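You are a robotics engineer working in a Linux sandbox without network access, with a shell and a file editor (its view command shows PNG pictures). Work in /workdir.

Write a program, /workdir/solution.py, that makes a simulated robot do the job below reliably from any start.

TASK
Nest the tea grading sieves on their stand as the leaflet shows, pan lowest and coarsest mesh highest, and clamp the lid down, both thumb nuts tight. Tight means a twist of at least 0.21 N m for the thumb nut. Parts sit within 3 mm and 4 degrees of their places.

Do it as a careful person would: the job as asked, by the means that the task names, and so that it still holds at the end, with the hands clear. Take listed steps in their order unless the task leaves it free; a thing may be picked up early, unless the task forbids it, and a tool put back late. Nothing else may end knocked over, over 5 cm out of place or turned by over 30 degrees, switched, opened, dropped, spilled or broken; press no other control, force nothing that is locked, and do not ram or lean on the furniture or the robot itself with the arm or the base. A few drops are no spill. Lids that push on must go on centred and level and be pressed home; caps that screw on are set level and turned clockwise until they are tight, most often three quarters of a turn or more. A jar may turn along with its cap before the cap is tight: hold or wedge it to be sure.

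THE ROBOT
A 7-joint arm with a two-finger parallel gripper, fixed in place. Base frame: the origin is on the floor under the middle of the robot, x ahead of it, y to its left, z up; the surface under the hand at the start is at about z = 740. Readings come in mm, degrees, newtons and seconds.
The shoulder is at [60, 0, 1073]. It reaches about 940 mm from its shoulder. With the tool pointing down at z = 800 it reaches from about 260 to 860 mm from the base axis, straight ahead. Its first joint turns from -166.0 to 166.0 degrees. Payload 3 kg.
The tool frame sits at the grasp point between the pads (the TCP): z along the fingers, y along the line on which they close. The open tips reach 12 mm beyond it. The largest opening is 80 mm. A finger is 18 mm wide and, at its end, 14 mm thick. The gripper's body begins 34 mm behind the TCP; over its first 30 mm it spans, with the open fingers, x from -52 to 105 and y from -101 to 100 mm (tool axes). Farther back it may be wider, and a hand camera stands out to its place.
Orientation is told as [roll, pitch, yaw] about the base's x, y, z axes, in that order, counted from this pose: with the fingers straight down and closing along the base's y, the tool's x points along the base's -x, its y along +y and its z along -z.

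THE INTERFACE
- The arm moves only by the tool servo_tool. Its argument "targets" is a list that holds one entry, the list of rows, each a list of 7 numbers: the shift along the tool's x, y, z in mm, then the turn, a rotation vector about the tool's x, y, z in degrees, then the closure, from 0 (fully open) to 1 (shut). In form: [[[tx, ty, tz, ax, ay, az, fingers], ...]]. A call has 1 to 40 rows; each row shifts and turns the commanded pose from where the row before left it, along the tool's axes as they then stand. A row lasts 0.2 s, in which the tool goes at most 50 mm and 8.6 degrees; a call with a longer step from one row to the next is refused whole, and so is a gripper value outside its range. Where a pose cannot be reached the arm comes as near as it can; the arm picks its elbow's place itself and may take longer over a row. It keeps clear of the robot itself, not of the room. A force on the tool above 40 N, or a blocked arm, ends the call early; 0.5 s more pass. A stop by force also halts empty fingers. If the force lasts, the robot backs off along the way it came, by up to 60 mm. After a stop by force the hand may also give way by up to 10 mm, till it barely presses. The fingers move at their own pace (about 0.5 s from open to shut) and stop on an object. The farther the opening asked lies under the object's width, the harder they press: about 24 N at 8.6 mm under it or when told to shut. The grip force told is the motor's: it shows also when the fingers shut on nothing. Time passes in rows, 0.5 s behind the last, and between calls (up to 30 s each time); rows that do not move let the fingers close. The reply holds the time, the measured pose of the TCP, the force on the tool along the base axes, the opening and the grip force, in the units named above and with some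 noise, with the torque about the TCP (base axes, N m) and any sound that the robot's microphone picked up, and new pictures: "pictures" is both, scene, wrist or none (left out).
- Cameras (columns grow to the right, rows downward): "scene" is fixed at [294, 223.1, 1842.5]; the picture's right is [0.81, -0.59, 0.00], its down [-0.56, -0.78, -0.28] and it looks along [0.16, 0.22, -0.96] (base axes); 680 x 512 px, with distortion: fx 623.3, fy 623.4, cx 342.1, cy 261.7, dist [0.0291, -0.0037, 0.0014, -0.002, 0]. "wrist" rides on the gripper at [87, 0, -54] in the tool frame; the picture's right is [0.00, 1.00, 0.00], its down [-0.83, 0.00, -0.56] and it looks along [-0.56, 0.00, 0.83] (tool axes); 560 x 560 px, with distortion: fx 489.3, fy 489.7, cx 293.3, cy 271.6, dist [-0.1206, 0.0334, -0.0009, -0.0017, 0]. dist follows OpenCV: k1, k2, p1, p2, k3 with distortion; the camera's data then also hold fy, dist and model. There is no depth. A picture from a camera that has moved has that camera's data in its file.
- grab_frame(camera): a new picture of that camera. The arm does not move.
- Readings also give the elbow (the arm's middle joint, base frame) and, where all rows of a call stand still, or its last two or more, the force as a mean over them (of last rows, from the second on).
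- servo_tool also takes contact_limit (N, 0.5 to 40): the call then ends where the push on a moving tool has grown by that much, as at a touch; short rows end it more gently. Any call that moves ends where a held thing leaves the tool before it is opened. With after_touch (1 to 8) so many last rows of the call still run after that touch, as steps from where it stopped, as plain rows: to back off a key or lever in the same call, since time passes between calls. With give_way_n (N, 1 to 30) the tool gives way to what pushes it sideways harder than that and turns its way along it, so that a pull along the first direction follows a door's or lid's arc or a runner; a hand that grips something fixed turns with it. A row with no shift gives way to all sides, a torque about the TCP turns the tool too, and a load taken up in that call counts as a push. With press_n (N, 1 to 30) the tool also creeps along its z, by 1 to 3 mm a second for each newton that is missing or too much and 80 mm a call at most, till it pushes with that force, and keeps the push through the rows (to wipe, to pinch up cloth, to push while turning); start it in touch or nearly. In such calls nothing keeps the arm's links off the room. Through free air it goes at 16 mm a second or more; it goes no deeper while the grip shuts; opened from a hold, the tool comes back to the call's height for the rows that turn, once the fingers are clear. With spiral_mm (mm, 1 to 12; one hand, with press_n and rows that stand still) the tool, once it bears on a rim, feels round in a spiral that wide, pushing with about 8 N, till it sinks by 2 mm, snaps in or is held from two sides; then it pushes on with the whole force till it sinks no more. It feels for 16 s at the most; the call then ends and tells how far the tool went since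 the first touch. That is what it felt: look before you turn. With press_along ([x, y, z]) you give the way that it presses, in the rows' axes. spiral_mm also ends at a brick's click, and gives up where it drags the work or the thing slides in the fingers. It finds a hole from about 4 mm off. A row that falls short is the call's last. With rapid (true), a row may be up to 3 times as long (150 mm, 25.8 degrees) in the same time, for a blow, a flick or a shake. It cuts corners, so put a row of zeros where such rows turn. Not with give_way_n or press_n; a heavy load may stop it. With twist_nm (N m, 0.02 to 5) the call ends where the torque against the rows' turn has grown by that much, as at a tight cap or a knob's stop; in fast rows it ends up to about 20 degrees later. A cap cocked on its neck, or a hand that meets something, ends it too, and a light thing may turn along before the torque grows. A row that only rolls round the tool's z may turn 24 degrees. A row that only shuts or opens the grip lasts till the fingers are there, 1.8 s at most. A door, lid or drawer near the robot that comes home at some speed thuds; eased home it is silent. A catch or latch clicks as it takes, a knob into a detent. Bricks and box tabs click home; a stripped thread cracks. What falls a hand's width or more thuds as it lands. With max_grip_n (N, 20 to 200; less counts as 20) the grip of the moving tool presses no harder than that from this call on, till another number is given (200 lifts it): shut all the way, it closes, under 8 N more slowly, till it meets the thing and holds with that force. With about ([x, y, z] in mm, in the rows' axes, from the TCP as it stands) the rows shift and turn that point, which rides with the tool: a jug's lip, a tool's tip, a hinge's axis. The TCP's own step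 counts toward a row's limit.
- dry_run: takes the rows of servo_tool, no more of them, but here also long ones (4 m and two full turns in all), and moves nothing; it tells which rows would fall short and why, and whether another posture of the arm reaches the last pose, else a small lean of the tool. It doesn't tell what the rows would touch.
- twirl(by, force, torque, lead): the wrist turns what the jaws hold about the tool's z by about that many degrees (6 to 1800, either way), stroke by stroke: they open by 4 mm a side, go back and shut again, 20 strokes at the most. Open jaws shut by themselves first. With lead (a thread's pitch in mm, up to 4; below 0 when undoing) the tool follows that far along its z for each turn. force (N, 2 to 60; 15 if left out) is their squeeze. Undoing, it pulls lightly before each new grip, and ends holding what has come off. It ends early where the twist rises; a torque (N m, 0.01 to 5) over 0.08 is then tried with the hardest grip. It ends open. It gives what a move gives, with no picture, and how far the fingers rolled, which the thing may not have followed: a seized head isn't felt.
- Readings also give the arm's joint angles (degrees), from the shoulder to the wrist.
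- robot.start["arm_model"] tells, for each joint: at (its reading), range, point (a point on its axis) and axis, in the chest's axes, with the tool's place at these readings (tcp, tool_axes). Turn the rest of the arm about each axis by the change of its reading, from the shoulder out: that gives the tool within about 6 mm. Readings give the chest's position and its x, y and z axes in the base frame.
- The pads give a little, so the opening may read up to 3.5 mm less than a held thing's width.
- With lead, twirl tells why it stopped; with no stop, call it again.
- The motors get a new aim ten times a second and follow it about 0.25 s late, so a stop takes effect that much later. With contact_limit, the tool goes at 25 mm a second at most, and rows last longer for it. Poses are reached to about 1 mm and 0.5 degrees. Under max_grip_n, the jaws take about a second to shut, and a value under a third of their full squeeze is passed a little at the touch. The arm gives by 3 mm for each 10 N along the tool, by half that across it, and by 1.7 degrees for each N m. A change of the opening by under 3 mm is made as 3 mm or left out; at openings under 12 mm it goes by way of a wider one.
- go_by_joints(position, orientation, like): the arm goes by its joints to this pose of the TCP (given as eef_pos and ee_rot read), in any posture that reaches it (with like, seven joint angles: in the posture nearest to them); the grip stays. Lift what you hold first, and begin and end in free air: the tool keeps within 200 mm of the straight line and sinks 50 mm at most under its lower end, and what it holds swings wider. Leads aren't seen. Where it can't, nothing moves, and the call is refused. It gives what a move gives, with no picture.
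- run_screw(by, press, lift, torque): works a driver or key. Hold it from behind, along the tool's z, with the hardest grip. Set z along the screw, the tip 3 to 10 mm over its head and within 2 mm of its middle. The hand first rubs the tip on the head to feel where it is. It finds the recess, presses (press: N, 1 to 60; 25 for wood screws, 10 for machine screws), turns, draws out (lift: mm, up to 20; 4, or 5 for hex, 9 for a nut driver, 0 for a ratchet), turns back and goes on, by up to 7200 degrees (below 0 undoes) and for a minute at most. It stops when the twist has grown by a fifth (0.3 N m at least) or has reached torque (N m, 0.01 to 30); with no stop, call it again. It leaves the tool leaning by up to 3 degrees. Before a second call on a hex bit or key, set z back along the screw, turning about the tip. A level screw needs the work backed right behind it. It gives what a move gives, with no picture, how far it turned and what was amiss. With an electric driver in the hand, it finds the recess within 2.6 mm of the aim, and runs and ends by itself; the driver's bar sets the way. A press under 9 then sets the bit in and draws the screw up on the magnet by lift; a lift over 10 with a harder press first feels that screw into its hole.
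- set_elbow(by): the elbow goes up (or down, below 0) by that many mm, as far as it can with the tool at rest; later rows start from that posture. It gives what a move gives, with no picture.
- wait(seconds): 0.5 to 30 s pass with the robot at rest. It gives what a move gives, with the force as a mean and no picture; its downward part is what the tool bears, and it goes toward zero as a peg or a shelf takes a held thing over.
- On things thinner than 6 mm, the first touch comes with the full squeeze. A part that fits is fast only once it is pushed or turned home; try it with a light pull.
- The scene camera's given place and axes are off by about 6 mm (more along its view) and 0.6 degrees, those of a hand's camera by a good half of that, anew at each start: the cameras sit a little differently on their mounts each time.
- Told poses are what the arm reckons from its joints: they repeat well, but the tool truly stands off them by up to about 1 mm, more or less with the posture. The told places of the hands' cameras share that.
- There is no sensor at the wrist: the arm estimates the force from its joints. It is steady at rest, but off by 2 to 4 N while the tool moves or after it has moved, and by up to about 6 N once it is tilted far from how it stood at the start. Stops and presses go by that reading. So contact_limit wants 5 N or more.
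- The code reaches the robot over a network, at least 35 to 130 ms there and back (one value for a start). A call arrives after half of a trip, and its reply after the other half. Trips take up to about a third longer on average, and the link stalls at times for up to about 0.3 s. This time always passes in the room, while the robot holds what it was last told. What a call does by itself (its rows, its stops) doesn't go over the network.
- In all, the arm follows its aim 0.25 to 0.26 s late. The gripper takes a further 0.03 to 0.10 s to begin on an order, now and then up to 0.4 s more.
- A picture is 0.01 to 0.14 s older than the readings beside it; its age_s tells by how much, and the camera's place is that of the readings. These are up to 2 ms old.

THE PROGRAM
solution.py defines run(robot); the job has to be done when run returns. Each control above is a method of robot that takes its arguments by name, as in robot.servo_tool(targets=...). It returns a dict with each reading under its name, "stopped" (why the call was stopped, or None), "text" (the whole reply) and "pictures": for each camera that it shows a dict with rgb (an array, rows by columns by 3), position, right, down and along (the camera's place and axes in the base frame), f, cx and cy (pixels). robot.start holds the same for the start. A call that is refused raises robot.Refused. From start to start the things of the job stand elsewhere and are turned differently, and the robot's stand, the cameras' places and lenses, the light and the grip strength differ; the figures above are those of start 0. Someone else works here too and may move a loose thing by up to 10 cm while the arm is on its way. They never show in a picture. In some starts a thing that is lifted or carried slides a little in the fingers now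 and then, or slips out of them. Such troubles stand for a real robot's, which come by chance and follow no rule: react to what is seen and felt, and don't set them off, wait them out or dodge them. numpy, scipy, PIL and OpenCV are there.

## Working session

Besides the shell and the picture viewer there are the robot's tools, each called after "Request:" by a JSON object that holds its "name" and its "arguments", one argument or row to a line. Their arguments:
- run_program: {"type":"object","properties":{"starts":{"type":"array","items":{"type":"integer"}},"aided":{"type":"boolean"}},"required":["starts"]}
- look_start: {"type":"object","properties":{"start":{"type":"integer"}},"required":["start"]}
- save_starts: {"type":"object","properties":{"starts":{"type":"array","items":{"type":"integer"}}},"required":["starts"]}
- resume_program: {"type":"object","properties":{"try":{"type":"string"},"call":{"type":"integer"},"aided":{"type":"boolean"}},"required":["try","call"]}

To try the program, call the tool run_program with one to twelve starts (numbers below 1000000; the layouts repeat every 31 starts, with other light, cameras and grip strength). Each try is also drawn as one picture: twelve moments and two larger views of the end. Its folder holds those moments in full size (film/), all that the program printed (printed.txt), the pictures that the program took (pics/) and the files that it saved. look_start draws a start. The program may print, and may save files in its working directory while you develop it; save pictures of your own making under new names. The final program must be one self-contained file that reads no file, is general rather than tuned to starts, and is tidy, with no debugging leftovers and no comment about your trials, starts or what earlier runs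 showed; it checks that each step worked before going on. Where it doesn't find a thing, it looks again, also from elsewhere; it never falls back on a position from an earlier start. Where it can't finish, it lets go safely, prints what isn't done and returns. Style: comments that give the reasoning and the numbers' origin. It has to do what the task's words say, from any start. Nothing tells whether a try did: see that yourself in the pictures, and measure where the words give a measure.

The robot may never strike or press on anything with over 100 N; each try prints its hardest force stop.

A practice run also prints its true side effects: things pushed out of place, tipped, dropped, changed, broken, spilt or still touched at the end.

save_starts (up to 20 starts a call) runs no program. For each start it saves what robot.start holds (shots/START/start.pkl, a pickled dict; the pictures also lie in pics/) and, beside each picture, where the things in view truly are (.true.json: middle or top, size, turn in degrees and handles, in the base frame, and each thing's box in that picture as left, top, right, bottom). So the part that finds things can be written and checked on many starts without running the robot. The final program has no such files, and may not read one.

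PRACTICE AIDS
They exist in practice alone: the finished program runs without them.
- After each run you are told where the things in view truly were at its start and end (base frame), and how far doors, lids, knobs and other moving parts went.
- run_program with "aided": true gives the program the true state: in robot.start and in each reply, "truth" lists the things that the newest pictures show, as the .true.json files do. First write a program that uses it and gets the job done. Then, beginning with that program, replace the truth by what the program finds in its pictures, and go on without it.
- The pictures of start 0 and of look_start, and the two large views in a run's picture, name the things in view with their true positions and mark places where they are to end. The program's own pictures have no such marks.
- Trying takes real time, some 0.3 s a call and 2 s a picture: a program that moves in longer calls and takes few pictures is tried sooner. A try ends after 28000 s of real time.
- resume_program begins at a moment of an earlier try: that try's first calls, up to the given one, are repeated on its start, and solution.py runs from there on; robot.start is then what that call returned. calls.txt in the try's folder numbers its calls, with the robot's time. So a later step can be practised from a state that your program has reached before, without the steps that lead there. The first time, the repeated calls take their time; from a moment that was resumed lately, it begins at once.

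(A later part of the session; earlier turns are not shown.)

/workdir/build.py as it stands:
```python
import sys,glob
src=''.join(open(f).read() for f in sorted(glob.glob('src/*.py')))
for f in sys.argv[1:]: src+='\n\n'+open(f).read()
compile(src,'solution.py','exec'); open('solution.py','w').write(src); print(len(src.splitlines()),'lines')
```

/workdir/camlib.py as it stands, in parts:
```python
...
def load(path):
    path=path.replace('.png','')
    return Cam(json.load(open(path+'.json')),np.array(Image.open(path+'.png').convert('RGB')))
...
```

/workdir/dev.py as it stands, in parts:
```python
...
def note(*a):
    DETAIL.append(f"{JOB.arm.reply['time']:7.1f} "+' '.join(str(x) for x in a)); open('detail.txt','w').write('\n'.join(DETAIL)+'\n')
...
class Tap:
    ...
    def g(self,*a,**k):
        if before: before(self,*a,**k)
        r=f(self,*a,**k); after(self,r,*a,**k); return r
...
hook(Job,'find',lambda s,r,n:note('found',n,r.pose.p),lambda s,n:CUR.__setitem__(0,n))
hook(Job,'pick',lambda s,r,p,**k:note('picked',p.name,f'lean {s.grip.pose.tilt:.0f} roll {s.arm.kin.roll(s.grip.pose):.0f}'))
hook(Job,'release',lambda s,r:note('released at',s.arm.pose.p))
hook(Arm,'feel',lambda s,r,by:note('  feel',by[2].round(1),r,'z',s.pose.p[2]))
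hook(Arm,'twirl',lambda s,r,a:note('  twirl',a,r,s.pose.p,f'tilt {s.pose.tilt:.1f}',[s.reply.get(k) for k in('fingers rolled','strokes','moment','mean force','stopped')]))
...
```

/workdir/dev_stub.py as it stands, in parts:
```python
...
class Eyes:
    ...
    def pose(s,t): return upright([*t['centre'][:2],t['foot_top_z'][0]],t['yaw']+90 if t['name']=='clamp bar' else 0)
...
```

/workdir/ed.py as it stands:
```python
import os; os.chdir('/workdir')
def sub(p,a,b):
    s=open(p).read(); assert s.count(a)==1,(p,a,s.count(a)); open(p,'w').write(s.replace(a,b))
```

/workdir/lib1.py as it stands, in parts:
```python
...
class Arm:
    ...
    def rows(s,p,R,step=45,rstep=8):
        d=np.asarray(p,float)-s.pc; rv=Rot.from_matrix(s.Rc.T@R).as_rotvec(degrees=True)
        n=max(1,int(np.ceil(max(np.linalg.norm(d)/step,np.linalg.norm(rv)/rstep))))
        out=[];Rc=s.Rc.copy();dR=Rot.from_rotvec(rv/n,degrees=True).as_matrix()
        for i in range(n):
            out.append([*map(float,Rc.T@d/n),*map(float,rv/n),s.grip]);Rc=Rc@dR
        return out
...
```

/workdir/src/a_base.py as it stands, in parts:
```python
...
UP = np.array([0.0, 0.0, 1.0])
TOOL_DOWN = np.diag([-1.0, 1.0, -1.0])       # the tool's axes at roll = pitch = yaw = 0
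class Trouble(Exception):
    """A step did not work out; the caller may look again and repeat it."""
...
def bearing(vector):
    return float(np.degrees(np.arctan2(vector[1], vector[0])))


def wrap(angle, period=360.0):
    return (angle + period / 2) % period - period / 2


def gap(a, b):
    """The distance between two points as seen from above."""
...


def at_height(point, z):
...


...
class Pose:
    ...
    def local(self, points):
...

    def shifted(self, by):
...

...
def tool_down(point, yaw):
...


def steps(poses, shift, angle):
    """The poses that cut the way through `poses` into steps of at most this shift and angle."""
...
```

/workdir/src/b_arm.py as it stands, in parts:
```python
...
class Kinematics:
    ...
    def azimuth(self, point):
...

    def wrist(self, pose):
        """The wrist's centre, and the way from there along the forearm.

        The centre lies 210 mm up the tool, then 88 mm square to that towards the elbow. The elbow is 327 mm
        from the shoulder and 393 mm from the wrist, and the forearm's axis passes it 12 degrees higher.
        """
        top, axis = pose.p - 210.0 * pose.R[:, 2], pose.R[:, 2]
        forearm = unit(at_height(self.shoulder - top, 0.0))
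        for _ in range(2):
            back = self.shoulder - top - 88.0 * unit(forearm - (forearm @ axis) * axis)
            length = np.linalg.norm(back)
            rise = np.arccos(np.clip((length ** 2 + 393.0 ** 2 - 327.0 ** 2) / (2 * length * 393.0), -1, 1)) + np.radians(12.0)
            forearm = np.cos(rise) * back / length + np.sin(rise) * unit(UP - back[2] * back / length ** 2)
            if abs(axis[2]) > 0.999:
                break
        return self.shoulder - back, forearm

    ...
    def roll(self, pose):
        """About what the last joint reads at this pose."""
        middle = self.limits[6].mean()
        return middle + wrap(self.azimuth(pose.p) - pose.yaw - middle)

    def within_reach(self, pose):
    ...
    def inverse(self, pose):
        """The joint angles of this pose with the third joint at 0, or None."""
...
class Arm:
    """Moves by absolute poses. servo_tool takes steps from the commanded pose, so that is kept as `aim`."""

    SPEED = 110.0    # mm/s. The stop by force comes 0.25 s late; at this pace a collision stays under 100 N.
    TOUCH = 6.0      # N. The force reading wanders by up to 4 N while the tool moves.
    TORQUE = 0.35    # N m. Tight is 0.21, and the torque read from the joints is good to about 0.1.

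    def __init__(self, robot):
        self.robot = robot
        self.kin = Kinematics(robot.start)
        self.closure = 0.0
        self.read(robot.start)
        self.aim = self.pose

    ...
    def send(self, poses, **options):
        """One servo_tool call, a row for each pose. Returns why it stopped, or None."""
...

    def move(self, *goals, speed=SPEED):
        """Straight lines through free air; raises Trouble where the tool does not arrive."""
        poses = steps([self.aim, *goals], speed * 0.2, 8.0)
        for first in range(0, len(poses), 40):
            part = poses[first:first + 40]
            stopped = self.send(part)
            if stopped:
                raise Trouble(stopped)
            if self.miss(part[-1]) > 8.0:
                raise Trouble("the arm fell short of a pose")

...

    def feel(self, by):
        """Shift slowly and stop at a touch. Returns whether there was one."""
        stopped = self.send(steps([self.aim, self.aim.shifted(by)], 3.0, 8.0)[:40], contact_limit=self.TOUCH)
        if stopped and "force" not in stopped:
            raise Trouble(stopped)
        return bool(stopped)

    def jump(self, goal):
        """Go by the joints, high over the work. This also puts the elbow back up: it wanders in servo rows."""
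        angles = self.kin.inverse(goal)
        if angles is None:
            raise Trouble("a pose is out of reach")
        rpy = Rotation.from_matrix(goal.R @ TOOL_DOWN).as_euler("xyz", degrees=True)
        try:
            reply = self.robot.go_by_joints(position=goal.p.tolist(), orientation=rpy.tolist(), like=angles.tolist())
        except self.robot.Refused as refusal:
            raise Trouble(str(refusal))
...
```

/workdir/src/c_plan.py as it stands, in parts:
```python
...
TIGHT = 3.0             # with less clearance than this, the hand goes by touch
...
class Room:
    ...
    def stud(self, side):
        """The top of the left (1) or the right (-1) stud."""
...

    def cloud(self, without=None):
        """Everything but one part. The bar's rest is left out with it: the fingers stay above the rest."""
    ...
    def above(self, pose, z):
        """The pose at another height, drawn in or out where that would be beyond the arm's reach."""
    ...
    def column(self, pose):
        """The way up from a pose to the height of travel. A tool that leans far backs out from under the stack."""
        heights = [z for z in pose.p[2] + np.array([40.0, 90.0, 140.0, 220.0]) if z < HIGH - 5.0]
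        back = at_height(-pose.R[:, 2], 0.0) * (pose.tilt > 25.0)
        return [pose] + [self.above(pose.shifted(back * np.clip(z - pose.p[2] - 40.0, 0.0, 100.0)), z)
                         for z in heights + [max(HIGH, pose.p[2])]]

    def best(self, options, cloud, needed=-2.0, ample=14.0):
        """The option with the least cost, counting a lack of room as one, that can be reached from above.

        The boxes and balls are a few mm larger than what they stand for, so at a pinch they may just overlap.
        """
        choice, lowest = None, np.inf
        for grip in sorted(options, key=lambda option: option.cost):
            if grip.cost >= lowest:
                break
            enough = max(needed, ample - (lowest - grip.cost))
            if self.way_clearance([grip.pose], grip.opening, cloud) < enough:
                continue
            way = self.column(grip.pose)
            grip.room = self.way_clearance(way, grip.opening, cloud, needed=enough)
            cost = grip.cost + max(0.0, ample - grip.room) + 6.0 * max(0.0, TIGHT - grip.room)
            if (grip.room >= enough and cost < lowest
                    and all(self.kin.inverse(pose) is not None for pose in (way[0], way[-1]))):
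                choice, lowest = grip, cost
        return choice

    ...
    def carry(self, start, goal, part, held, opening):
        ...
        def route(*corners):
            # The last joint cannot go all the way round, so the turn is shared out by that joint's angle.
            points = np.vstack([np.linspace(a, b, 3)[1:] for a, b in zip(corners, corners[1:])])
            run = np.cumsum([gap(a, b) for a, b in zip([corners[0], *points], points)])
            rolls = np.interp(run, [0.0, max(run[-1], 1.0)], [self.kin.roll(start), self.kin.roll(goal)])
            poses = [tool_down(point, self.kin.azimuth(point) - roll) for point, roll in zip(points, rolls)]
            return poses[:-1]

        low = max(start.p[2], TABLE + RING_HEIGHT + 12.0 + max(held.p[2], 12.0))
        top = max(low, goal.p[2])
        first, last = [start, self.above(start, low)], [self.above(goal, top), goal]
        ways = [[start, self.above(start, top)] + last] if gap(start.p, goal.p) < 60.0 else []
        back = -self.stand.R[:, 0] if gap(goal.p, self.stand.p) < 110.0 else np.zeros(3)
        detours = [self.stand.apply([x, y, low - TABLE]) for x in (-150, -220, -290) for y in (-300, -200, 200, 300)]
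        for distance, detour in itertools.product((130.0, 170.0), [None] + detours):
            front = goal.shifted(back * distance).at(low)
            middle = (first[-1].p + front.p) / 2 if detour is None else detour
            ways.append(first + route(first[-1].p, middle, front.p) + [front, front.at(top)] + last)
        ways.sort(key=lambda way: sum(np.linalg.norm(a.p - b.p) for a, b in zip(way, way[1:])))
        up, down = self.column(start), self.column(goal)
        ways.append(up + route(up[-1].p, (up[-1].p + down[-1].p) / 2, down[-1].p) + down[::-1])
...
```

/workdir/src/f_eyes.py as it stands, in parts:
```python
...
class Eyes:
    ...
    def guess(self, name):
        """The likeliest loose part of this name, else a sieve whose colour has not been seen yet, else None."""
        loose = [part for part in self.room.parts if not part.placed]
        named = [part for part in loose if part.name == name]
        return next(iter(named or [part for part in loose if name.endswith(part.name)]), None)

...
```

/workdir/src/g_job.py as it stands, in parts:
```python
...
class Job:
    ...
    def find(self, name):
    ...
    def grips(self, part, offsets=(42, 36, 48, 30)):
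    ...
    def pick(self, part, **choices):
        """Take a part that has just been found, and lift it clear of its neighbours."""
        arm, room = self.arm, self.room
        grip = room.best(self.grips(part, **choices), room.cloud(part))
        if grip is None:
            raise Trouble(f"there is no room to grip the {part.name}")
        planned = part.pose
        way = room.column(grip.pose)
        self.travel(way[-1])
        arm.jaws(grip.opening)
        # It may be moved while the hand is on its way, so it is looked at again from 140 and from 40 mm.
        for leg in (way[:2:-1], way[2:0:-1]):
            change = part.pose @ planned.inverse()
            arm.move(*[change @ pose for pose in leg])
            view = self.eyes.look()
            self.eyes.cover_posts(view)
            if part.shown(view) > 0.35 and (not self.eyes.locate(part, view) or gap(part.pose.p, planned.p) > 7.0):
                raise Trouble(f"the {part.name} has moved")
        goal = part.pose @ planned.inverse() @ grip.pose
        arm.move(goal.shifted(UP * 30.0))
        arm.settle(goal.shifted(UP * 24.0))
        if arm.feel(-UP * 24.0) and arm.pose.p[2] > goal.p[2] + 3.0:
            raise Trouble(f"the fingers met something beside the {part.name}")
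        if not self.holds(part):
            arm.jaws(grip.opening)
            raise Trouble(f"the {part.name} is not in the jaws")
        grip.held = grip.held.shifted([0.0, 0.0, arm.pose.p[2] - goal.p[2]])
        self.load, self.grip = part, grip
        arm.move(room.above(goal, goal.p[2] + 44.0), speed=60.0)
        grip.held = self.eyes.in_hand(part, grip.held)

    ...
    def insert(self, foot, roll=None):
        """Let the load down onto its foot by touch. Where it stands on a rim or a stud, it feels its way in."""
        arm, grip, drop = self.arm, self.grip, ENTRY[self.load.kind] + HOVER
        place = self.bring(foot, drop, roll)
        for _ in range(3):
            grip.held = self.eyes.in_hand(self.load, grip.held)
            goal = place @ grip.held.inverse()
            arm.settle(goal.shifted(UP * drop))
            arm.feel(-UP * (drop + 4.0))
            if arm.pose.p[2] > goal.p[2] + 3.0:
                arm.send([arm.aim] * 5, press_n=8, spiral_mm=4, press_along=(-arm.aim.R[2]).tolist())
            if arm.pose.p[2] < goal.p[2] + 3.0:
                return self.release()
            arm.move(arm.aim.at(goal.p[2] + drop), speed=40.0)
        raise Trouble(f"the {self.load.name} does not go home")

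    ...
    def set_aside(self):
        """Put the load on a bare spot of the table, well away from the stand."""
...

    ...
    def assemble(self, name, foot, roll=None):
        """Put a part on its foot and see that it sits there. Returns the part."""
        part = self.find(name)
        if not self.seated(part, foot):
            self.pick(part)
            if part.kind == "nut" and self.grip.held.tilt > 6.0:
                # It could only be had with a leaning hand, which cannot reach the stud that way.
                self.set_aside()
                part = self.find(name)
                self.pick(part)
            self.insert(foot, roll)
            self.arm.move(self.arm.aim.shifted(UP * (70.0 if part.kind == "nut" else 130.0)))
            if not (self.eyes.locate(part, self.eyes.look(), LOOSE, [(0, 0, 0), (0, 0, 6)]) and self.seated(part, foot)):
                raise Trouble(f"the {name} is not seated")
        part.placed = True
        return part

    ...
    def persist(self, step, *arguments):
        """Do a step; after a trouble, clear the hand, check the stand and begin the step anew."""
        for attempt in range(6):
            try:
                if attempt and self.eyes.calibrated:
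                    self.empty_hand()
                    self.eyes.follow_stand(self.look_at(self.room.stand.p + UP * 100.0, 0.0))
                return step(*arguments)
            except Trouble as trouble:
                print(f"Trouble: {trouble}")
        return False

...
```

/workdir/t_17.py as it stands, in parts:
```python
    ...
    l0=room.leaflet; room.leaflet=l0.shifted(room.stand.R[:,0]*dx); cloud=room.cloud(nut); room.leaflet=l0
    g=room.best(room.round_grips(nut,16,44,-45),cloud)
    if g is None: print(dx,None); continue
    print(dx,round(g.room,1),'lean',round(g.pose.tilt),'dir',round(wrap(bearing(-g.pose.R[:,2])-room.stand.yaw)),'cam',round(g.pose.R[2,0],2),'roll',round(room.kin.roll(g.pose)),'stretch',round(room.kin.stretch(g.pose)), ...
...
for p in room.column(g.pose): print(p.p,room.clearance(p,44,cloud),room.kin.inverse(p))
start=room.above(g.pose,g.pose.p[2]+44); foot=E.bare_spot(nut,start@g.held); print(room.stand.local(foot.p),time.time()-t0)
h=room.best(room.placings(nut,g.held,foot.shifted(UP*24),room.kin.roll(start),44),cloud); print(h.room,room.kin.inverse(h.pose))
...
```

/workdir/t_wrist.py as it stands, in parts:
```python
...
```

```bash
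cd /workdir && python - <<'E'
from ed import sub
sub('src/b_arm.py','''        middle = self.limits[6].mean()
        return middle + wrap(self.azimuth(pose.p) - pose.yaw - middle)
''','''        middle = self.limits[6].mean()
        return middle + wrap(-bearing(pose.local(self.wrist(pose)[0])) - middle)
''')
sub('src/c_plan.py','''        ways = [[start, self.above(start, top)] + last] if gap(start.p, goal.p) < 60.0 else []
''','''        straight = (gap(start.p, goal.p) < 60.0 or top == low) and abs(self.kin.roll(start) - self.kin.roll(goal)) < 120.0
        ways = [[start, self.above(start, top)] + last] * straight
''')
sub('src/c_plan.py','''            poses = [tool_down(point, self.kin.azimuth(point) - roll) for point, roll in zip(points, rolls)]
            return poses[:-1]
''','''            return [tool_down(point, self.kin.azimuth(point) - roll) for point, roll in zip(points[:-1], rolls)]
''')
E
python t_wrist.py; python t_17.py
```

```text
0 0 30 noIK 0 median [3.03 0.59 0.01 0.01] max [3.26 0.74 0.02 0.02]
0 450 25 noIK 0 median [3.03 0.41 0.   0.  ] max [3.13 0.51 0.01 0.01]
10 0 27 noIK 1 median [4.12 0.71 1.78 1.78] max [111.56  10.73  78.71  78.71]
10 450 44 noIK 0 median [3.19 0.43 0.59 0.59] max [4.35 0.59 2.02 2.02]
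20 0 24 noIK 0 median [6.7  1.02 3.85 3.85] max [72.7   8.53 48.73 48.73]
20 450 41 noIK 0 median [3.86 0.52 1.62 1.63] max [58.56  7.94 38.74 38.73]
30 0 19 noIK 1 median [10.23  1.34  6.38  6.38] max [70.23  7.81 47.   47.01]
30 450 49 noIK 0 median [4.27 0.64 2.04 2.04] max [95.46 13.74 65.57 65.57]
40 0 14 noIK 2 median [19.63  2.01 12.68 12.68] max [57.15  6.33 37.92 37.93]
40 450 35 noIK 2 median [6.66 0.93 3.89 3.89] max [64.17  9.93 42.61 42.61]
0 0.7 lean 50 dir -123 cam 0.77 roll 55 stretch 685 [29.49 67.14  0.   64.77 66.04 53.1  62.59] 0.9062027931213379
-6 0.2 lean 50 dir -123 cam 0.77 roll 55 stretch 685 [29.49 67.14  0.   64.77 66.04 53.1  62.59] 1.7242341041564941
6 1.7 lean 50 dir -118 cam 0.77 roll 57 stretch 693 [28.67 69.63  0.   59.96 62.13 58.08 62.77] 2.7349865436553955
-12 None
[686.54 473.01 760.49] 0.6943872415382373 [29.49 67.14  0.   64.77 66.04 53.1  62.59]
[686.54 473.01 800.49] 0.6943904121433491 [29.41 61.72  0.   68.84 65.09 53.71 64.09]
[694.54 435.56 850.49] 1.0195999178348956 [26.2  53.7   0.   75.76 63.09 56.4  63.98]
[702.54 398.1  900.49] 19.42750811716094 [22.84 47.    0.   80.13 60.5  59.84 64.93]
[702.54 398.1  980.49] 55.73298049374175 [22.41 40.15  0.   80.64 57.42 63.41 70.9 ]
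[ 702.54  398.1  1070.  ] 112.27501022226775 [21.83 34.77  0.   77.44 54.13 68.67 78.34]
[ -60.   -314.43    0.  ] 3.52593731880188
25.754423244036502 [ 5.48 56.69  0.   78.21 50.32 72.59 45.37]Traceback (most recent call last):
  File "/workdir/t_17.py", line 14, in <module>
    for p in room.carry(start,h.pose,nut,g.held,30): print(room.stand.local(p.p),round(p.tilt),room.clearance(p,30,cloud),room.kin.inverse(p))
             ~~~~~~~~~~^^^^^^^^^^^^^^^^^^^^^^^^^^^^
  File "<string>", line 593, in carry
TypeError: can't multiply sequence by non-int of type 'numpy.bool'
```

```bash
cd /workdir && python - <<'E'
from ed import sub
sub('src/c_plan.py','''+ last] * straight
''','''+ last] if straight else []
''')
sub('src/b_arm.py','''        for _ in range(2):
            back = self.shoulder''','''        for _ in range(1 if pose.tilt < 3.0 else 4):
            back = self.shoulder''')
sub('src/b_arm.py','''            if abs(axis[2]) > 0.999:
                break
''','')
E
python t_wrist.py | tail -4; python t_17.py
```

```text
30 0 20 noIK 0 median [3.04 0.58 0.15 0.15] max [64.89  7.3  43.25 43.26]
30 450 50 noIK 0 median [3.04 0.45 0.05 0.05] max [85.47 11.63 58.   58.  ]
40 0 15 noIK 2 median [3.06 0.53 0.26 0.26] max [33.99  4.12 22.27 22.27]
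40 450 35 noIK 2 median [3.09 0.51 0.15 0.16] max [66.06 10.32 43.93 43.93]
0 0.4 lean 50 dir -123 cam 0.77 roll 62 stretch 680 [29.49 67.14  0.   64.77 66.04 53.1  62.59] 0.9412689208984375
-6 0.2 lean 50 dir -123 cam 0.77 roll 62 stretch 680 [29.49 67.14  0.   64.77 66.04 53.1  62.59] 1.8370492458343506
6 1.7 lean 50 dir -118 cam 0.77 roll 62 stretch 689 [28.67 69.63  0.   59.97 62.13 58.08 62.77] 2.879859209060669
-12 None
[686.54 473.01 760.49] 0.43041052741288865 [29.49 67.14  0.   64.77 66.04 53.1  62.59]
[686.54 473.01 800.49] 0.6943904121433491 [29.41 61.72  0.   68.84 65.09 53.71 64.09]
[694.54 435.56 850.49] 1.0195999178348956 [26.2  53.7   0.   75.76 63.09 56.4  63.98]
[702.54 398.1  900.49] 19.42750811716094 [22.83 46.95  0.   80.21 60.52 59.81 64.89]
[702.54 398.1  980.49] 55.73298049374175 [22.41 40.15  0.   80.64 57.42 63.41 70.9 ]
[ 702.54  398.1  1070.  ] 112.27501022226775 [21.82 34.72  0.   77.52 54.16 68.65 78.3 ]
[ -60.   -314.43    0.  ] 3.763906717300415
25.754423244036502 [ 7.01 49.41  0.   92.7  65.85 56.76 47.02]Traceback (most recent call last):
  File "/workdir/t_17.py", line 14, in <module>
    for p in room.carry(start,h.pose,nut,g.held,30): print(room.stand.local(p.p),round(p.tilt),room.clearance(p,30,cloud),room.kin.inverse(p))
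             ~~~~~~~~~~^^^^^^^^^^^^^^^^^^^^^^^^^^^^
  File "<string>", line 604, in carry
off.Trouble: there is no free way for the nut
```

```bash
cd /workdir && python - <<'E'
from ed import sub
sub('src/c_plan.py','''        back = at_height(-pose.R[:, 2], 0.0) * (pose.tilt > 25.0)
''','''        back = at_height(pose.R[:, 2] / pose.R[2, 2], 0.0) * (pose.tilt > 25.0)
''')
sub('src/c_plan.py','''    def best(self, options, cloud, needed=-2.0, ample=14.0):
        """The option with the least cost, counting a lack of room as one, that can be reached from above.

        The boxes and balls are a few mm larger than what they stand for, so at a pinch they may just overlap.
        """
''','''    def best(self, options, cloud, needed=TIGHT, ample=14.0):
        """The option with the least cost, counting a lack of room as one, that can be reached from above."""
''')
sub('src/b_arm.py','''    def move(self, *goals, speed=SPEED):
        """Straight lines through free air; raises Trouble where the tool does not arrive."""
        poses = steps([self.aim, *goals], speed * 0.2, 8.0)
        for first in range(0, len(poses), 40):
            part = poses[first:first + 40]
            stopped = self.send(part)
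''','''    def move(self, *goals, speed=SPEED, wary=False):
        """Straight lines through free air; raises Trouble where the tool does not arrive.

        A wary move is slow and ends at a light touch.
        """
        poses = steps([self.aim, *goals], 4.0 if wary else speed * 0.2, 8.0)
        for first in range(0, len(poses), 40):
            part = poses[first:first + 40]
            stopped = self.send(part, **({"contact_limit": self.PUSH} if wary else {}))
''')
sub('src/b_arm.py','''    TORQUE = 0.35''','''    PUSH = 10.0      # N. Enough to slide a nut over the chamfer of its stud.
    TORQUE = 0.35''')
sub('src/b_arm.py','''    def feel(self, by):
        """Shift slowly and stop at a touch. Returns whether there was one."""
        stopped = self.send(steps([self.aim, self.aim.shifted(by)], 3.0, 8.0)[:40], contact_limit=self.TOUCH)
        if stopped and "force" not in stopped:
            raise Trouble(stopped)
        return bool(stopped)

    def jump(self, goal):
        """Go by the joints, high over the work. This also puts the elbow back up: it wanders in servo rows."""
        angles = self.kin.inverse(goal)
        if angles is None:
            raise Trouble("a pose is out of reach")
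        rpy = Rotation.from_matrix(goal.R @ TOOL_DOWN).as_euler("xyz", degrees=True)
        try:
            reply = self.robot.go_by_joints(position=goal.p.tolist(), orientation=rpy.tolist(), like=angles.tolist())
''','''    def feel(self, by, force=TOUCH):
        """Shift slowly and stop at a touch. Returns whether there was one."""
        stopped = self.send(steps([self.aim, self.aim.shifted(by)], 3.0, 8.0)[:40], contact_limit=force)
        if stopped and "force" not in stopped:
            raise Trouble(stopped)
        return bool(stopped)

    def ease_in(self):
        """Press down and feel round until what the hand holds sinks into its place."""
        if not self.send([self.aim] * 5, press_n=8, spiral_mm=4, press_along=(-self.aim.R[2]).tolist()):
            # Only a stop sets the commanded pose back to the measured one; it may be several mm off now.
            self.jump(self.pose, self.reply["joint angles"])

    def jump(self, goal, like=None):
        """Go by the joints, high over the work. This also puts the elbow back up: it wanders in servo rows."""
        angles = self.kin.inverse(goal) if like is None else np.array(like)
        if angles is None:
            raise Trouble("a pose is out of reach")
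        rpy = Rotation.from_matrix(goal.R @ TOOL_DOWN).as_euler("xyz", degrees=True)
        try:
            reply = self.robot.go_by_joints(position=goal.p.tolist(), orientation=rpy.tolist(), like=angles.tolist())
''')
sub('src/g_job.py','''        grip = room.best(self.grips(part, **choices), room.cloud(part))
''','''        # The boxes and balls are a few mm larger than what they stand for, so at a pinch they may overlap.
        grip = room.best(self.grips(part, **choices), room.cloud(part), needed=-4.0)
''')
sub('src/g_job.py','''        planned = part.pose
        way = room.column(grip.pose)
''','''        planned, tight = part.pose, grip.room < TIGHT
        way = room.column(grip.pose)
''')
sub('src/g_job.py','''            arm.move(*[change @ pose for pose in leg])
''','''            arm.move(*[change @ pose for pose in leg], wary=tight)
''')
sub('src/g_job.py','''        arm.move(goal.shifted(UP * 30.0))
''','''        arm.move(goal.shifted(UP * 30.0), wary=tight)
''')
sub('src/g_job.py','''        arm.move(room.above(goal, goal.p[2] + 44.0), speed=60.0)
''','''        arm.move(*room.column(goal)[1:4] if tight else [room.above(goal, goal.p[2] + 44.0)], speed=60.0, wary=tight)
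''')
sub('src/g_job.py','''            arm.feel(-UP * (drop + 4.0))
            if arm.pose.p[2] > goal.p[2] + 3.0:
                arm.send([arm.aim] * 5, press_n=8, spiral_mm=4, press_along=(-arm.aim.R[2]).tolist())
''','''            arm.feel(-UP * (drop + 4.0), arm.PUSH if self.load.kind == "nut" else arm.TOUCH)
            if arm.pose.p[2] > goal.p[2] + 3.0:
                arm.ease_in()
''')
sub('dev.py',"lambda s,r,by:note('  feel'","lambda s,r,by,*a:note('  feel'")
sub('dev.py',"f'lean {s.grip.pose.tilt:.0f} roll","f'room {s.grip.room:.0f} lean {s.grip.pose.tilt:.0f} roll")
sub('t_17.py','-45),cloud)\n    if','-45),cloud,needed=-4)\n    if')
sub('t_17.py','start=room.above(g.pose,g.pose.p[2]+44)','start=room.column(g.pose)[3]')
E
python t_17.py; python build.py dev.py; grep -n "grab_frame" runs/014_start48/calls.txt | tail -3
```

```text
0 0.4 lean 50 dir -123 cam 0.77 roll 62 stretch 680 [29.49 67.14  0.   64.77 66.04 53.1  62.59] 0.9901919364929199
-6 0.2 lean 50 dir -123 cam 0.77 roll 62 stretch 680 [29.49 67.14  0.   64.77 66.04 53.1  62.59] 1.9196679592132568
6 1.7 lean 50 dir -118 cam 0.77 roll 62 stretch 689 [28.67 69.63  0.   59.97 62.13 58.08 62.77] 3.017764091491699
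-12 -3.5 lean 50 dir -123 cam 0.77 roll 62 stretch 680 [29.49 67.14  0.   64.77 66.04 53.1  62.59] 3.961422920227051
[686.54 473.01 760.49] 0.43041052741288865 [29.49 67.14  0.   64.77 66.04 53.1  62.59]
[686.54 473.01 800.49] 0.6943904121433491 [29.41 61.72  0.   68.84 65.09 53.71 64.09]
[698.98 414.74 850.49] 16.797480599726008 [24.46 52.79  0.   77.23 62.7  57.34 62.66]
[711.42 356.47 900.49] 60.20205050133821 [19.23 45.83  0.   81.87 59.38 62.03 62.73]
[711.42 356.47 980.49] 80.04557263700924 [18.79 38.99  0.   82.24 56.54 65.77 68.63]
[ 711.42  356.47 1070.  ] 126.32856802946266 [18.2  33.55  0.   79.01 53.59 71.17 75.91]
[ -60.   -314.43    0.  ] 3.99457049369812
25.754423244036502 [ 7.01 49.41  0.   92.7  65.85 56.76 47.02]
[  55.15 -201.24  160.49] 50 60.20205050133821 [19.23 45.83  0.   81.87 59.38 62.03 62.73]
[  55.15 -201.24  160.49] 50 60.20205050133821 [19.23 45.83  0.   81.87 59.38 62.03 62.73]
[ -60.   -314.43  160.49] 50 141.74683757976345 [ 6.47 36.09  0.   97.97 61.15 60.69 55.26]
[ -60.   -314.43   44.5 ] 50 25.754423244036502 [ 7.01 49.41  0.   92.7  65.85 56.76 47.02]
4.10153865814209
1628 lines
283:283 471.9 s grab_frame
285:285 475.7 s grab_frame
287:287 479.1 s grab_frame
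```

```bash
cd /workdir && python - <<'E'
from ed import sub
sub('src/g_job.py','''                # It could only be had with a leaning hand, which cannot reach the stud that way.
                self.set_aside()
                part = self.find(name)
                self.pick(part)
''','''                raise Trouble("the nut could only be had with a leaning hand, and needs a new grip")
''')
sub('src/g_job.py','for attempt in range(6):','for attempt in range(8):')
sub('src/f_eyes.py','''        """The likeliest loose part of this name, else a sieve whose colour has not been seen yet, else None."""
        loose = [part for part in self.room.parts if not part.placed]
''','''        """A loose part of this name, else a sieve whose colour has not been seen yet, else None.

        The one nearest to the stand comes first, since it gets harder to reach as the stand fills.
        """
        loose = sorted((part for part in self.room.parts if not part.placed),
                       key=lambda part: gap(part.pose.p, self.room.stand.p))
''')
E
python build.py dev.py
```

```text
1629 lines
```

Request:
{"name": "run_program", "arguments": {
  "starts": [79,53,54,55,56,57,58,59],
  "aided": true
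}}

```text
start 79: the program ran to its end; ended at 939 s after 371 calls; force stops 0; side effects: none; picture: runs/017_start79/film.png
truly, at the start (base frame, mm): sieve stand middle [530.0, 460.0, 849.0], turned -45.0 degrees; brass pan middle [697.0, 43.0, 756.0], turned -125.0 degrees; blue sieve middle [415.0, 648.0, 756.0], turned 32.0 degrees; green sieve middle [587.0, 230.0, 756.0], turned -130.0 degrees; yellow sieve middle [298.0, 796.0, 756.0], turned 92.0 degrees; orange sieve middle [725.0, 350.0, 756.0], turned -12.0 degrees; red sieve middle [206.0, 484.0, 756.0], turned 143.0 degrees; sieve lid middle [152.0, 685.0, 753.0], turned -94.0 degrees; clamp bar middle [427.0, 332.0, 758.0], turned -60.0 degrees; thumb nut middle [686.0, 473.0, 748.0], turned -168.0 degrees; thumb nut middle [583.0, 104.0, 748.0], turned 47.0 degrees; bar rest middle [427.0, 332.0, 746.0], turned -60.0 degrees
truly, at the end (base frame, mm): sieve stand middle [530.0, 459.0, 849.0], turned -45.0 degrees; brass pan middle [531.0, 458.0, 772.0], turned -86.0 degrees; blue sieve middle [531.0, 458.0, 796.0], turned 16.0 degrees; green sieve middle [530.0, 459.0, 820.0], turned -112.0 degrees; yellow sieve middle [531.0, 459.0, 844.0], turned 60.0 degrees; orange sieve middle [530.0, 459.0, 868.0], turned -38.0 degrees; red sieve middle [530.0, 460.0, 892.0], turned 112.0 degrees; sieve lid middle [530.0, 459.0, 913.0], turned -134.0 degrees; clamp bar middle [531.0, 458.0, 933.0], turned -45.0 degrees; thumb nut middle [586.0, 402.0, 946.0], turned -144.0 degrees; thumb nut middle [473.0, 515.0, 946.0], turned 75.0 degrees; leaflet middle [783.0, 585.0, 873.0], turned -41.0 degrees; bar rest middle [427.0, 332.0, 746.0], turned -60.0 degrees
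424 nut Trouble: the nut could only be had with a leaning hand, and needs a new grip
939 nut The sieves are nested and both nuts are tight.

start 53: the program ran to its end; ended at 897 s after 357 calls; force stops 0; side effects: none; picture: runs/017_start53/film.png
truly, at the start (base frame, mm): sieve stand middle [544.0, 474.0, 849.0], turned -40.0 degrees; brass pan middle [852.0, 200.0, 756.0], turned 20.0 degrees; blue sieve middle [437.0, 672.0, 756.0], turned 44.0 degrees; green sieve middle [612.0, 265.0, 756.0], turned -29.0 degrees; yellow sieve middle [306.0, 781.0, 756.0], turned 33.0 degrees; orange sieve middle [736.0, 349.0, 756.0], turned 141.0 degrees; sieve lid middle [162.0, 653.0, 753.0], turned -28.0 degrees; clamp bar middle [415.0, 387.0, 758.0], turned -40.0 degrees; thumb nut middle [457.0, 155.0, 748.0], turned -121.0 degrees; thumb nut middle [582.0, 148.0, 748.0], turned -97.0 degrees; bar rest middle [415.0, 387.0, 746.0], turned -40.0 degrees
truly, at the end (base frame, mm): sieve stand middle [544.0, 474.0, 849.0], turned -41.0 degrees; brass pan middle [545.0, 475.0, 772.0], turned 57.0 degrees; blue sieve middle [545.0, 475.0, 796.0], turned 24.0 degrees; green sieve middle [545.0, 476.0, 820.0], turned -8.0 degrees; yellow sieve middle [546.0, 475.0, 844.0], turned 4.0 degrees; orange sieve middle [546.0, 475.0, 868.0], turned 161.0 degrees; red sieve middle [545.0, 475.0, 892.0], turned 157.0 degrees; sieve lid middle [546.0, 475.0, 913.0], turned -63.0 degrees; clamp bar middle [545.0, 475.0, 933.0], turned -41.0 degrees; thumb nut middle [484.0, 526.0, 946.0], turned -105.0 degrees; thumb nut middle [605.0, 422.0, 946.0], turned -91.0 degrees; leaflet middle [739.0, 641.0, 873.0], turned -46.0 degrees
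111 blue sieve Trouble: the blue sieve has moved
418 nut spiral
897 nut The sieves are nested and both nuts are tight.

start 54: the program ran to its end; ended at 858 s after 353 calls; force stops 0; side effects: none; picture: runs/017_start54/film.png
truly, at the start (base frame, mm): sieve stand middle [787.0, 46.0, 849.0], turned -94.0 degrees; brass pan middle [841.0, -350.0, 756.0], turned 121.0 degrees; blue sieve middle [741.0, 246.0, 756.0], turned 86.0 degrees; green sieve middle [634.0, -225.0, 756.0], turned -14.0 degrees; yellow sieve middle [797.0, 410.0, 756.0], turned 157.0 degrees; orange sieve middle [826.0, -163.0, 756.0], turned -90.0 degrees; red sieve middle [559.0, 245.0, 756.0], turned -8.0 degrees; sieve lid middle [628.0, 395.0, 753.0], turned -64.0 degrees; clamp bar middle [598.0, 45.0, 758.0], turned -79.0 degrees; thumb nut middle [674.0, -102.0, 748.0], turned -168.0 degrees; thumb nut middle [706.0, -357.0, 748.0], turned -54.0 degrees; bar rest middle [598.0, 45.0, 746.0], turned -79.0 degrees
truly, at the end (base frame, mm): sieve stand middle [787.0, 46.0, 849.0], turned -94.0 degrees; brass pan middle [788.0, 46.0, 772.0], turned 153.0 degrees; blue sieve middle [787.0, 46.0, 796.0], turned 68.0 degrees; green sieve middle [788.0, 46.0, 820.0], turned 7.0 degrees; yellow sieve middle [787.0, 46.0, 844.0], turned 129.0 degrees; orange sieve middle [787.0, 47.0, 868.0], turned -74.0 degrees; red sieve middle [787.0, 46.0, 892.0], turned -32.0 degrees; sieve lid middle [787.0, 47.0, 913.0], turned -92.0 degrees; clamp bar middle [787.0, 46.0, 933.0], turned -94.0 degrees; thumb nut middle [781.0, -34.0, 946.0], turned -173.0 degrees; thumb nut middle [793.0, 126.0, 946.0], turned -18.0 degrees; leaflet middle [1020.0, -6.0, 873.0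], turned -94.0 degrees; bar rest middle [598.0, 45.0, 746.0], turned -79.0 degrees
140 green sieve Trouble: the green sieve has moved
857 nut The sieves are nested and both nuts are tight.

start 55: the program ran to its end; ended at 858 s after 355 calls; force stops 0; side effects: none; picture: runs/017_start55/film.png
truly, at the start (base frame, mm): sieve stand middle [530.0, -389.0, 849.0], turned -135.0 degrees; brass pan middle [296.0, -683.0, 756.0], turned 10.0 degrees; blue sieve middle [693.0, -279.0, 756.0], turned -131.0 degrees; green sieve middle [313.0, -436.0, 756.0], turned 47.0 degrees; yellow sieve middle [854.0, -219.0, 756.0], turned -110.0 degrees; orange sieve middle [395.0, -552.0, 756.0], turned -126.0 degrees; red sieve middle [436.0, -115.0, 756.0], turned -8.0 degrees; sieve lid middle [670.0, 45.0, 753.0], turned -172.0 degrees; clamp bar middle [449.0, -262.0, 758.0], turned -135.0 degrees; thumb nut middle [270.0, -521.0, 748.0], turned -140.0 degrees; thumb nut middle [299.0, -187.0, 748.0], turned -158.0 degrees; bar rest middle [449.0, -262.0, 746.0], turned -135.0 degrees
truly, at the end (base frame, mm): sieve stand middle [530.0, -389.0, 849.0], turned -135.0 degrees; brass pan middle [531.0, -389.0, 772.0], turned 47.0 degrees; blue sieve middle [531.0, -390.0, 796.0], turned -145.0 degrees; green sieve middle [531.0, -389.0, 820.0], turned 67.0 degrees; yellow sieve middle [531.0, -389.0, 844.0], turned -135.0 degrees; orange sieve middle [531.0, -389.0, 868.0], turned -105.0 degrees; red sieve middle [531.0, -389.0, 892.0], turned -33.0 degrees; sieve lid middle [531.0, -389.0, 913.0], turned 143.0 degrees; clamp bar middle [531.0, -388.0, 933.0], turned -135.0 degrees; thumb nut middle [473.0, -445.0, 946.0], turned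 -128.0 degrees; thumb nut middle [587.0, -332.0, 946.0], turned -164.0 degrees; leaflet middle [723.0, -527.0, 873.0], turned -137.0 degrees; bar rest middle [449.0, -262.0, 746.0], turned -135.0 degrees
416 nut spiral
858 nut The sieves are nested and both nuts are tight.

start 56: the program ran to its end; ended at 1 s after 8 calls; force stops 0; side effects: none; picture: runs/017_start56/film.png
truly, at the start (base frame, mm): sieve stand middle [535.0, 480.0, 849.0], turned -41.0 degrees; brass pan middle [833.0, 194.0, 756.0], turned -35.0 degrees; blue sieve middle [393.0, 600.0, 756.0], turned -51.0 degrees; green sieve middle [591.0, 271.0, 756.0], turned -44.0 degrees; yellow sieve middle [240.0, 795.0, 756.0], turned 171.0 degrees; orange sieve middle [718.0, 337.0, 756.0], turned -61.0 degrees; red sieve middle [277.0, 492.0, 756.0], turned -58.0 degrees; sieve lid middle [171.0, 615.0, 753.0], turned 76.0 degrees; clamp bar middle [414.0, 355.0, 758.0], turned -30.0 degrees; thumb nut middle [443.0, 212.0, 748.0], turned -38.0 degrees; thumb nut middle [771.0, 102.0, 748.0], turned 8.0 degrees
truly, at the end (base frame, mm): sieve stand middle [535.0, 480.0, 849.0], turned -41.0 degrees; brass pan middle [833.0, 194.0, 756.0], turned -35.0 degrees; blue sieve middle [393.0, 600.0, 756.0], turned -51.0 degrees; green sieve middle [591.0, 271.0, 756.0], turned -44.0 degrees; yellow sieve middle [240.0, 795.0, 756.0], turned 171.0 degrees; orange sieve middle [718.0, 337.0, 756.0], turned -61.0 degrees; red sieve middle [277.0, 492.0, 756.0], turned -58.0 degrees; sieve lid middle [171.0, 615.0, 753.0], turned 76.0 degrees; clamp bar middle [414.0, 355.0, 758.0], turned -30.0 degrees; thumb nut middle [443.0, 212.0, 748.0], turned -38.0 degrees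; thumb nut middle [771.0, 102.0, 748.0], turned 8.0 degrees
0  Trouble: it found no way there; nothing moved
0  Trouble: it found no way there; nothing moved
0  Trouble: it found no way there; nothing moved
0  Trouble: it found no way there; nothing moved
0  Trouble: it found no way there; nothing moved
0  Trouble: it found no way there; nothing moved
0  Trouble: it found no way there; nothing moved
0  Trouble: it found no way there; nothing moved
0  Not done: find the stand, lay the bar ready, nest the pan, nest the blue sieve, nest the green sieve, nest the

start 57: the program ran to its end; ended at 888 s after 360 calls; force stops 0; side effects: none; picture: runs/017_start57/film.png
truly, at the start (base frame, mm): sieve stand middle [654.0, -6.0, 849.0], turned -93.0 degrees; brass pan middle [738.0, -398.0, 756.0], turned -171.0 degrees; blue sieve middle [738.0, 211.0, 756.0], turned -92.0 degrees; green sieve middle [375.0, -204.0, 756.0], turned -115.0 degrees; yellow sieve middle [800.0, 408.0, 756.0], turned 66.0 degrees; orange sieve middle [635.0, -207.0, 756.0], turned -102.0 degrees; red sieve middle [411.0, 98.0, 756.0], turned 121.0 degrees; sieve lid middle [561.0, 364.0, 753.0], turned 156.0 degrees; clamp bar middle [528.0, 51.0, 758.0], turned -100.0 degrees; thumb nut middle [495.0, -213.0, 748.0], turned -175.0 degrees; thumb nut middle [561.0, -363.0, 748.0], turned 58.0 degrees; bar rest middle [528.0, 51.0, 746.0], turned -100.0 degrees
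truly, at the end (base frame, mm): sieve stand middle [654.0, -6.0, 849.0], turned -93.0 degrees; brass pan middle [654.0, -5.0, 772.0], turned -138.0 degrees; blue sieve middle [655.0, -5.0, 796.0], turned -109.0 degrees; green sieve middle [655.0, -6.0, 820.0], turned -88.0 degrees; yellow sieve middle [655.0, -6.0, 844.0], turned 39.0 degrees; orange sieve middle [654.0, -6.0, 868.0], turned -82.0 degrees; red sieve middle [654.0, -6.0, 892.0], turned 72.0 degrees; sieve lid middle [654.0, -5.0, 913.0], turned 119.0 degrees; clamp bar middle [655.0, -5.0, 933.0], turned -93.0 degrees; thumb nut middle [650.0, -86.0, 946.0], turned -177.0 degrees; thumb nut middle [658.0, 74.0, 946.0], turned 95.0 degrees; leaflet middle [897.0, -93.0, 873.0], turned -99.0 degrees; bar rest middle [528.0, 51.0, 746.0], turned -100.0 degrees
235 orange sieve Trouble: stopped in row 5: the held thing left the tool; the commanded pose is now the measured one
888 nut The sieves are nested and both nuts are tight.

start 58: the program ran to its end; ended at 2 s after 9 calls; force stops 0; side effects: none; picture: runs/017_start58/film.png
truly, at the start (base frame, mm): sieve stand middle [510.0, 572.0, 849.0], turned -46.0 degrees; brass pan middle [847.0, 399.0, 756.0], turned 82.0 degrees; blue sieve middle [392.0, 733.0, 756.0], turned -39.0 degrees; green sieve middle [575.0, 350.0, 756.0], turned -154.0 degrees; yellow sieve middle [269.0, 840.0, 756.0], turned -16.0 degrees; orange sieve middle [666.0, 460.0, 756.0], turned -38.0 degrees; red sieve middle [294.0, 638.0, 756.0], turned -61.0 degrees; sieve lid middle [167.0, 729.0, 753.0], turned -36.0 degrees; clamp bar middle [403.0, 471.0, 758.0], turned -67.0 degrees; thumb nut middle [469.0, 255.0, 748.0], turned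 -147.0 degrees; thumb nut middle [627.0, 172.0, 748.0], turned -35.0 degrees; bar rest middle [403.0, 471.0, 746.0], turned -67.0 degrees
truly, at the end (base frame, mm): sieve stand middle [510.0, 572.0, 849.0], turned -46.0 degrees; brass pan middle [847.0, 399.0, 756.0], turned 82.0 degrees; blue sieve middle [392.0, 733.0, 756.0], turned -39.0 degrees; green sieve middle [575.0, 350.0, 756.0], turned -154.0 degrees; yellow sieve middle [269.0, 840.0, 756.0], turned -16.0 degrees; orange sieve middle [666.0, 460.0, 756.0], turned -38.0 degrees; red sieve middle [294.0, 638.0, 756.0], turned -61.0 degrees; sieve lid middle [167.0, 729.0, 753.0], turned -36.0 degrees; clamp bar middle [403.0, 471.0, 758.0], turned -67.0 degrees; thumb nut middle [469.0, 255.0, 748.0], turned -147.0 degrees; thumb nut middle [627.0, 172.0, 748.0], turned -35.0 degrees; bar rest middle [403.0, 471.0, 746.0], turned -67.0 degrees
1  Trouble: it found no way there; nothing moved
1  Trouble: it found no way there; nothing moved
1  Trouble: it found no way there; nothing moved
1  Trouble: it found no way there; nothing moved
1  Trouble: it found no way there; nothing moved
1  Trouble: it found no way there; nothing moved
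1  Trouble: it found no way there; nothing moved
1  Trouble: it found no way there; nothing moved
1  Not done: find the stand, lay the bar ready, nest the pan, nest the blue sieve, nest the green sieve, nest the

start 59: the program ran to its end; ended at 885 s after 366 calls; force stops 0; side effects: none; picture: runs/017_start59/film.png
truly, at the start (base frame, mm): sieve stand middle [629.0, -53.0, 849.0], turned -107.0 degrees; brass pan middle [734.0, -426.0, 756.0], turned -56.0 degrees; blue sieve middle [683.0, 138.0, 756.0], turned -88.0 degrees; green sieve middle [504.0, -246.0, 756.0], turned -90.0 degrees; yellow sieve middle [835.0, 268.0, 756.0], turned -122.0 degrees; orange sieve middle [684.0, -269.0, 756.0], turned -82.0 degrees; red sieve middle [527.0, 150.0, 756.0], turned -86.0 degrees; sieve lid middle [555.0, 290.0, 753.0], turned -5.0 degrees; clamp bar middle [437.0, -84.0, 758.0], turned -117.0 degrees; thumb nut middle [514.0, -412.0, 748.0], turned -72.0 degrees; thumb nut middle [608.0, -405.0, 748.0], turned -155.0 degrees; bar rest middle [437.0, -84.0, 746.0], turned -117.0 degrees
truly, at the end (base frame, mm): sieve stand middle [629.0, -53.0, 849.0], turned -107.0 degrees; brass pan middle [629.0, -53.0, 772.0], turned -22.0 degrees; blue sieve middle [629.0, -53.0, 796.0], turned -105.0 degrees; green sieve middle [630.0, -54.0, 820.0], turned -71.0 degrees; yellow sieve middle [630.0, -53.0, 844.0], turned -143.0 degrees; orange sieve middle [630.0, -53.0, 868.0], turned -139.0 degrees; red sieve middle [630.0, -53.0, 892.0], turned -112.0 degrees; sieve lid middle [629.0, -53.0, 913.0], turned -42.0 degrees; clamp bar middle [629.0, -54.0, 933.0], turned 73.0 degrees; thumb nut middle [606.0, -129.0, 946.0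], turned -138.0 degrees; bar rest middle [437.0, -84.0, 746.0], turned -117.0 degrees; leaflet middle [889.0, -80.0, 873.0], turned -80.0 degrees
78 pan Trouble: the pan has moved
885 nut The sieves are nested and both nuts are tight.
```

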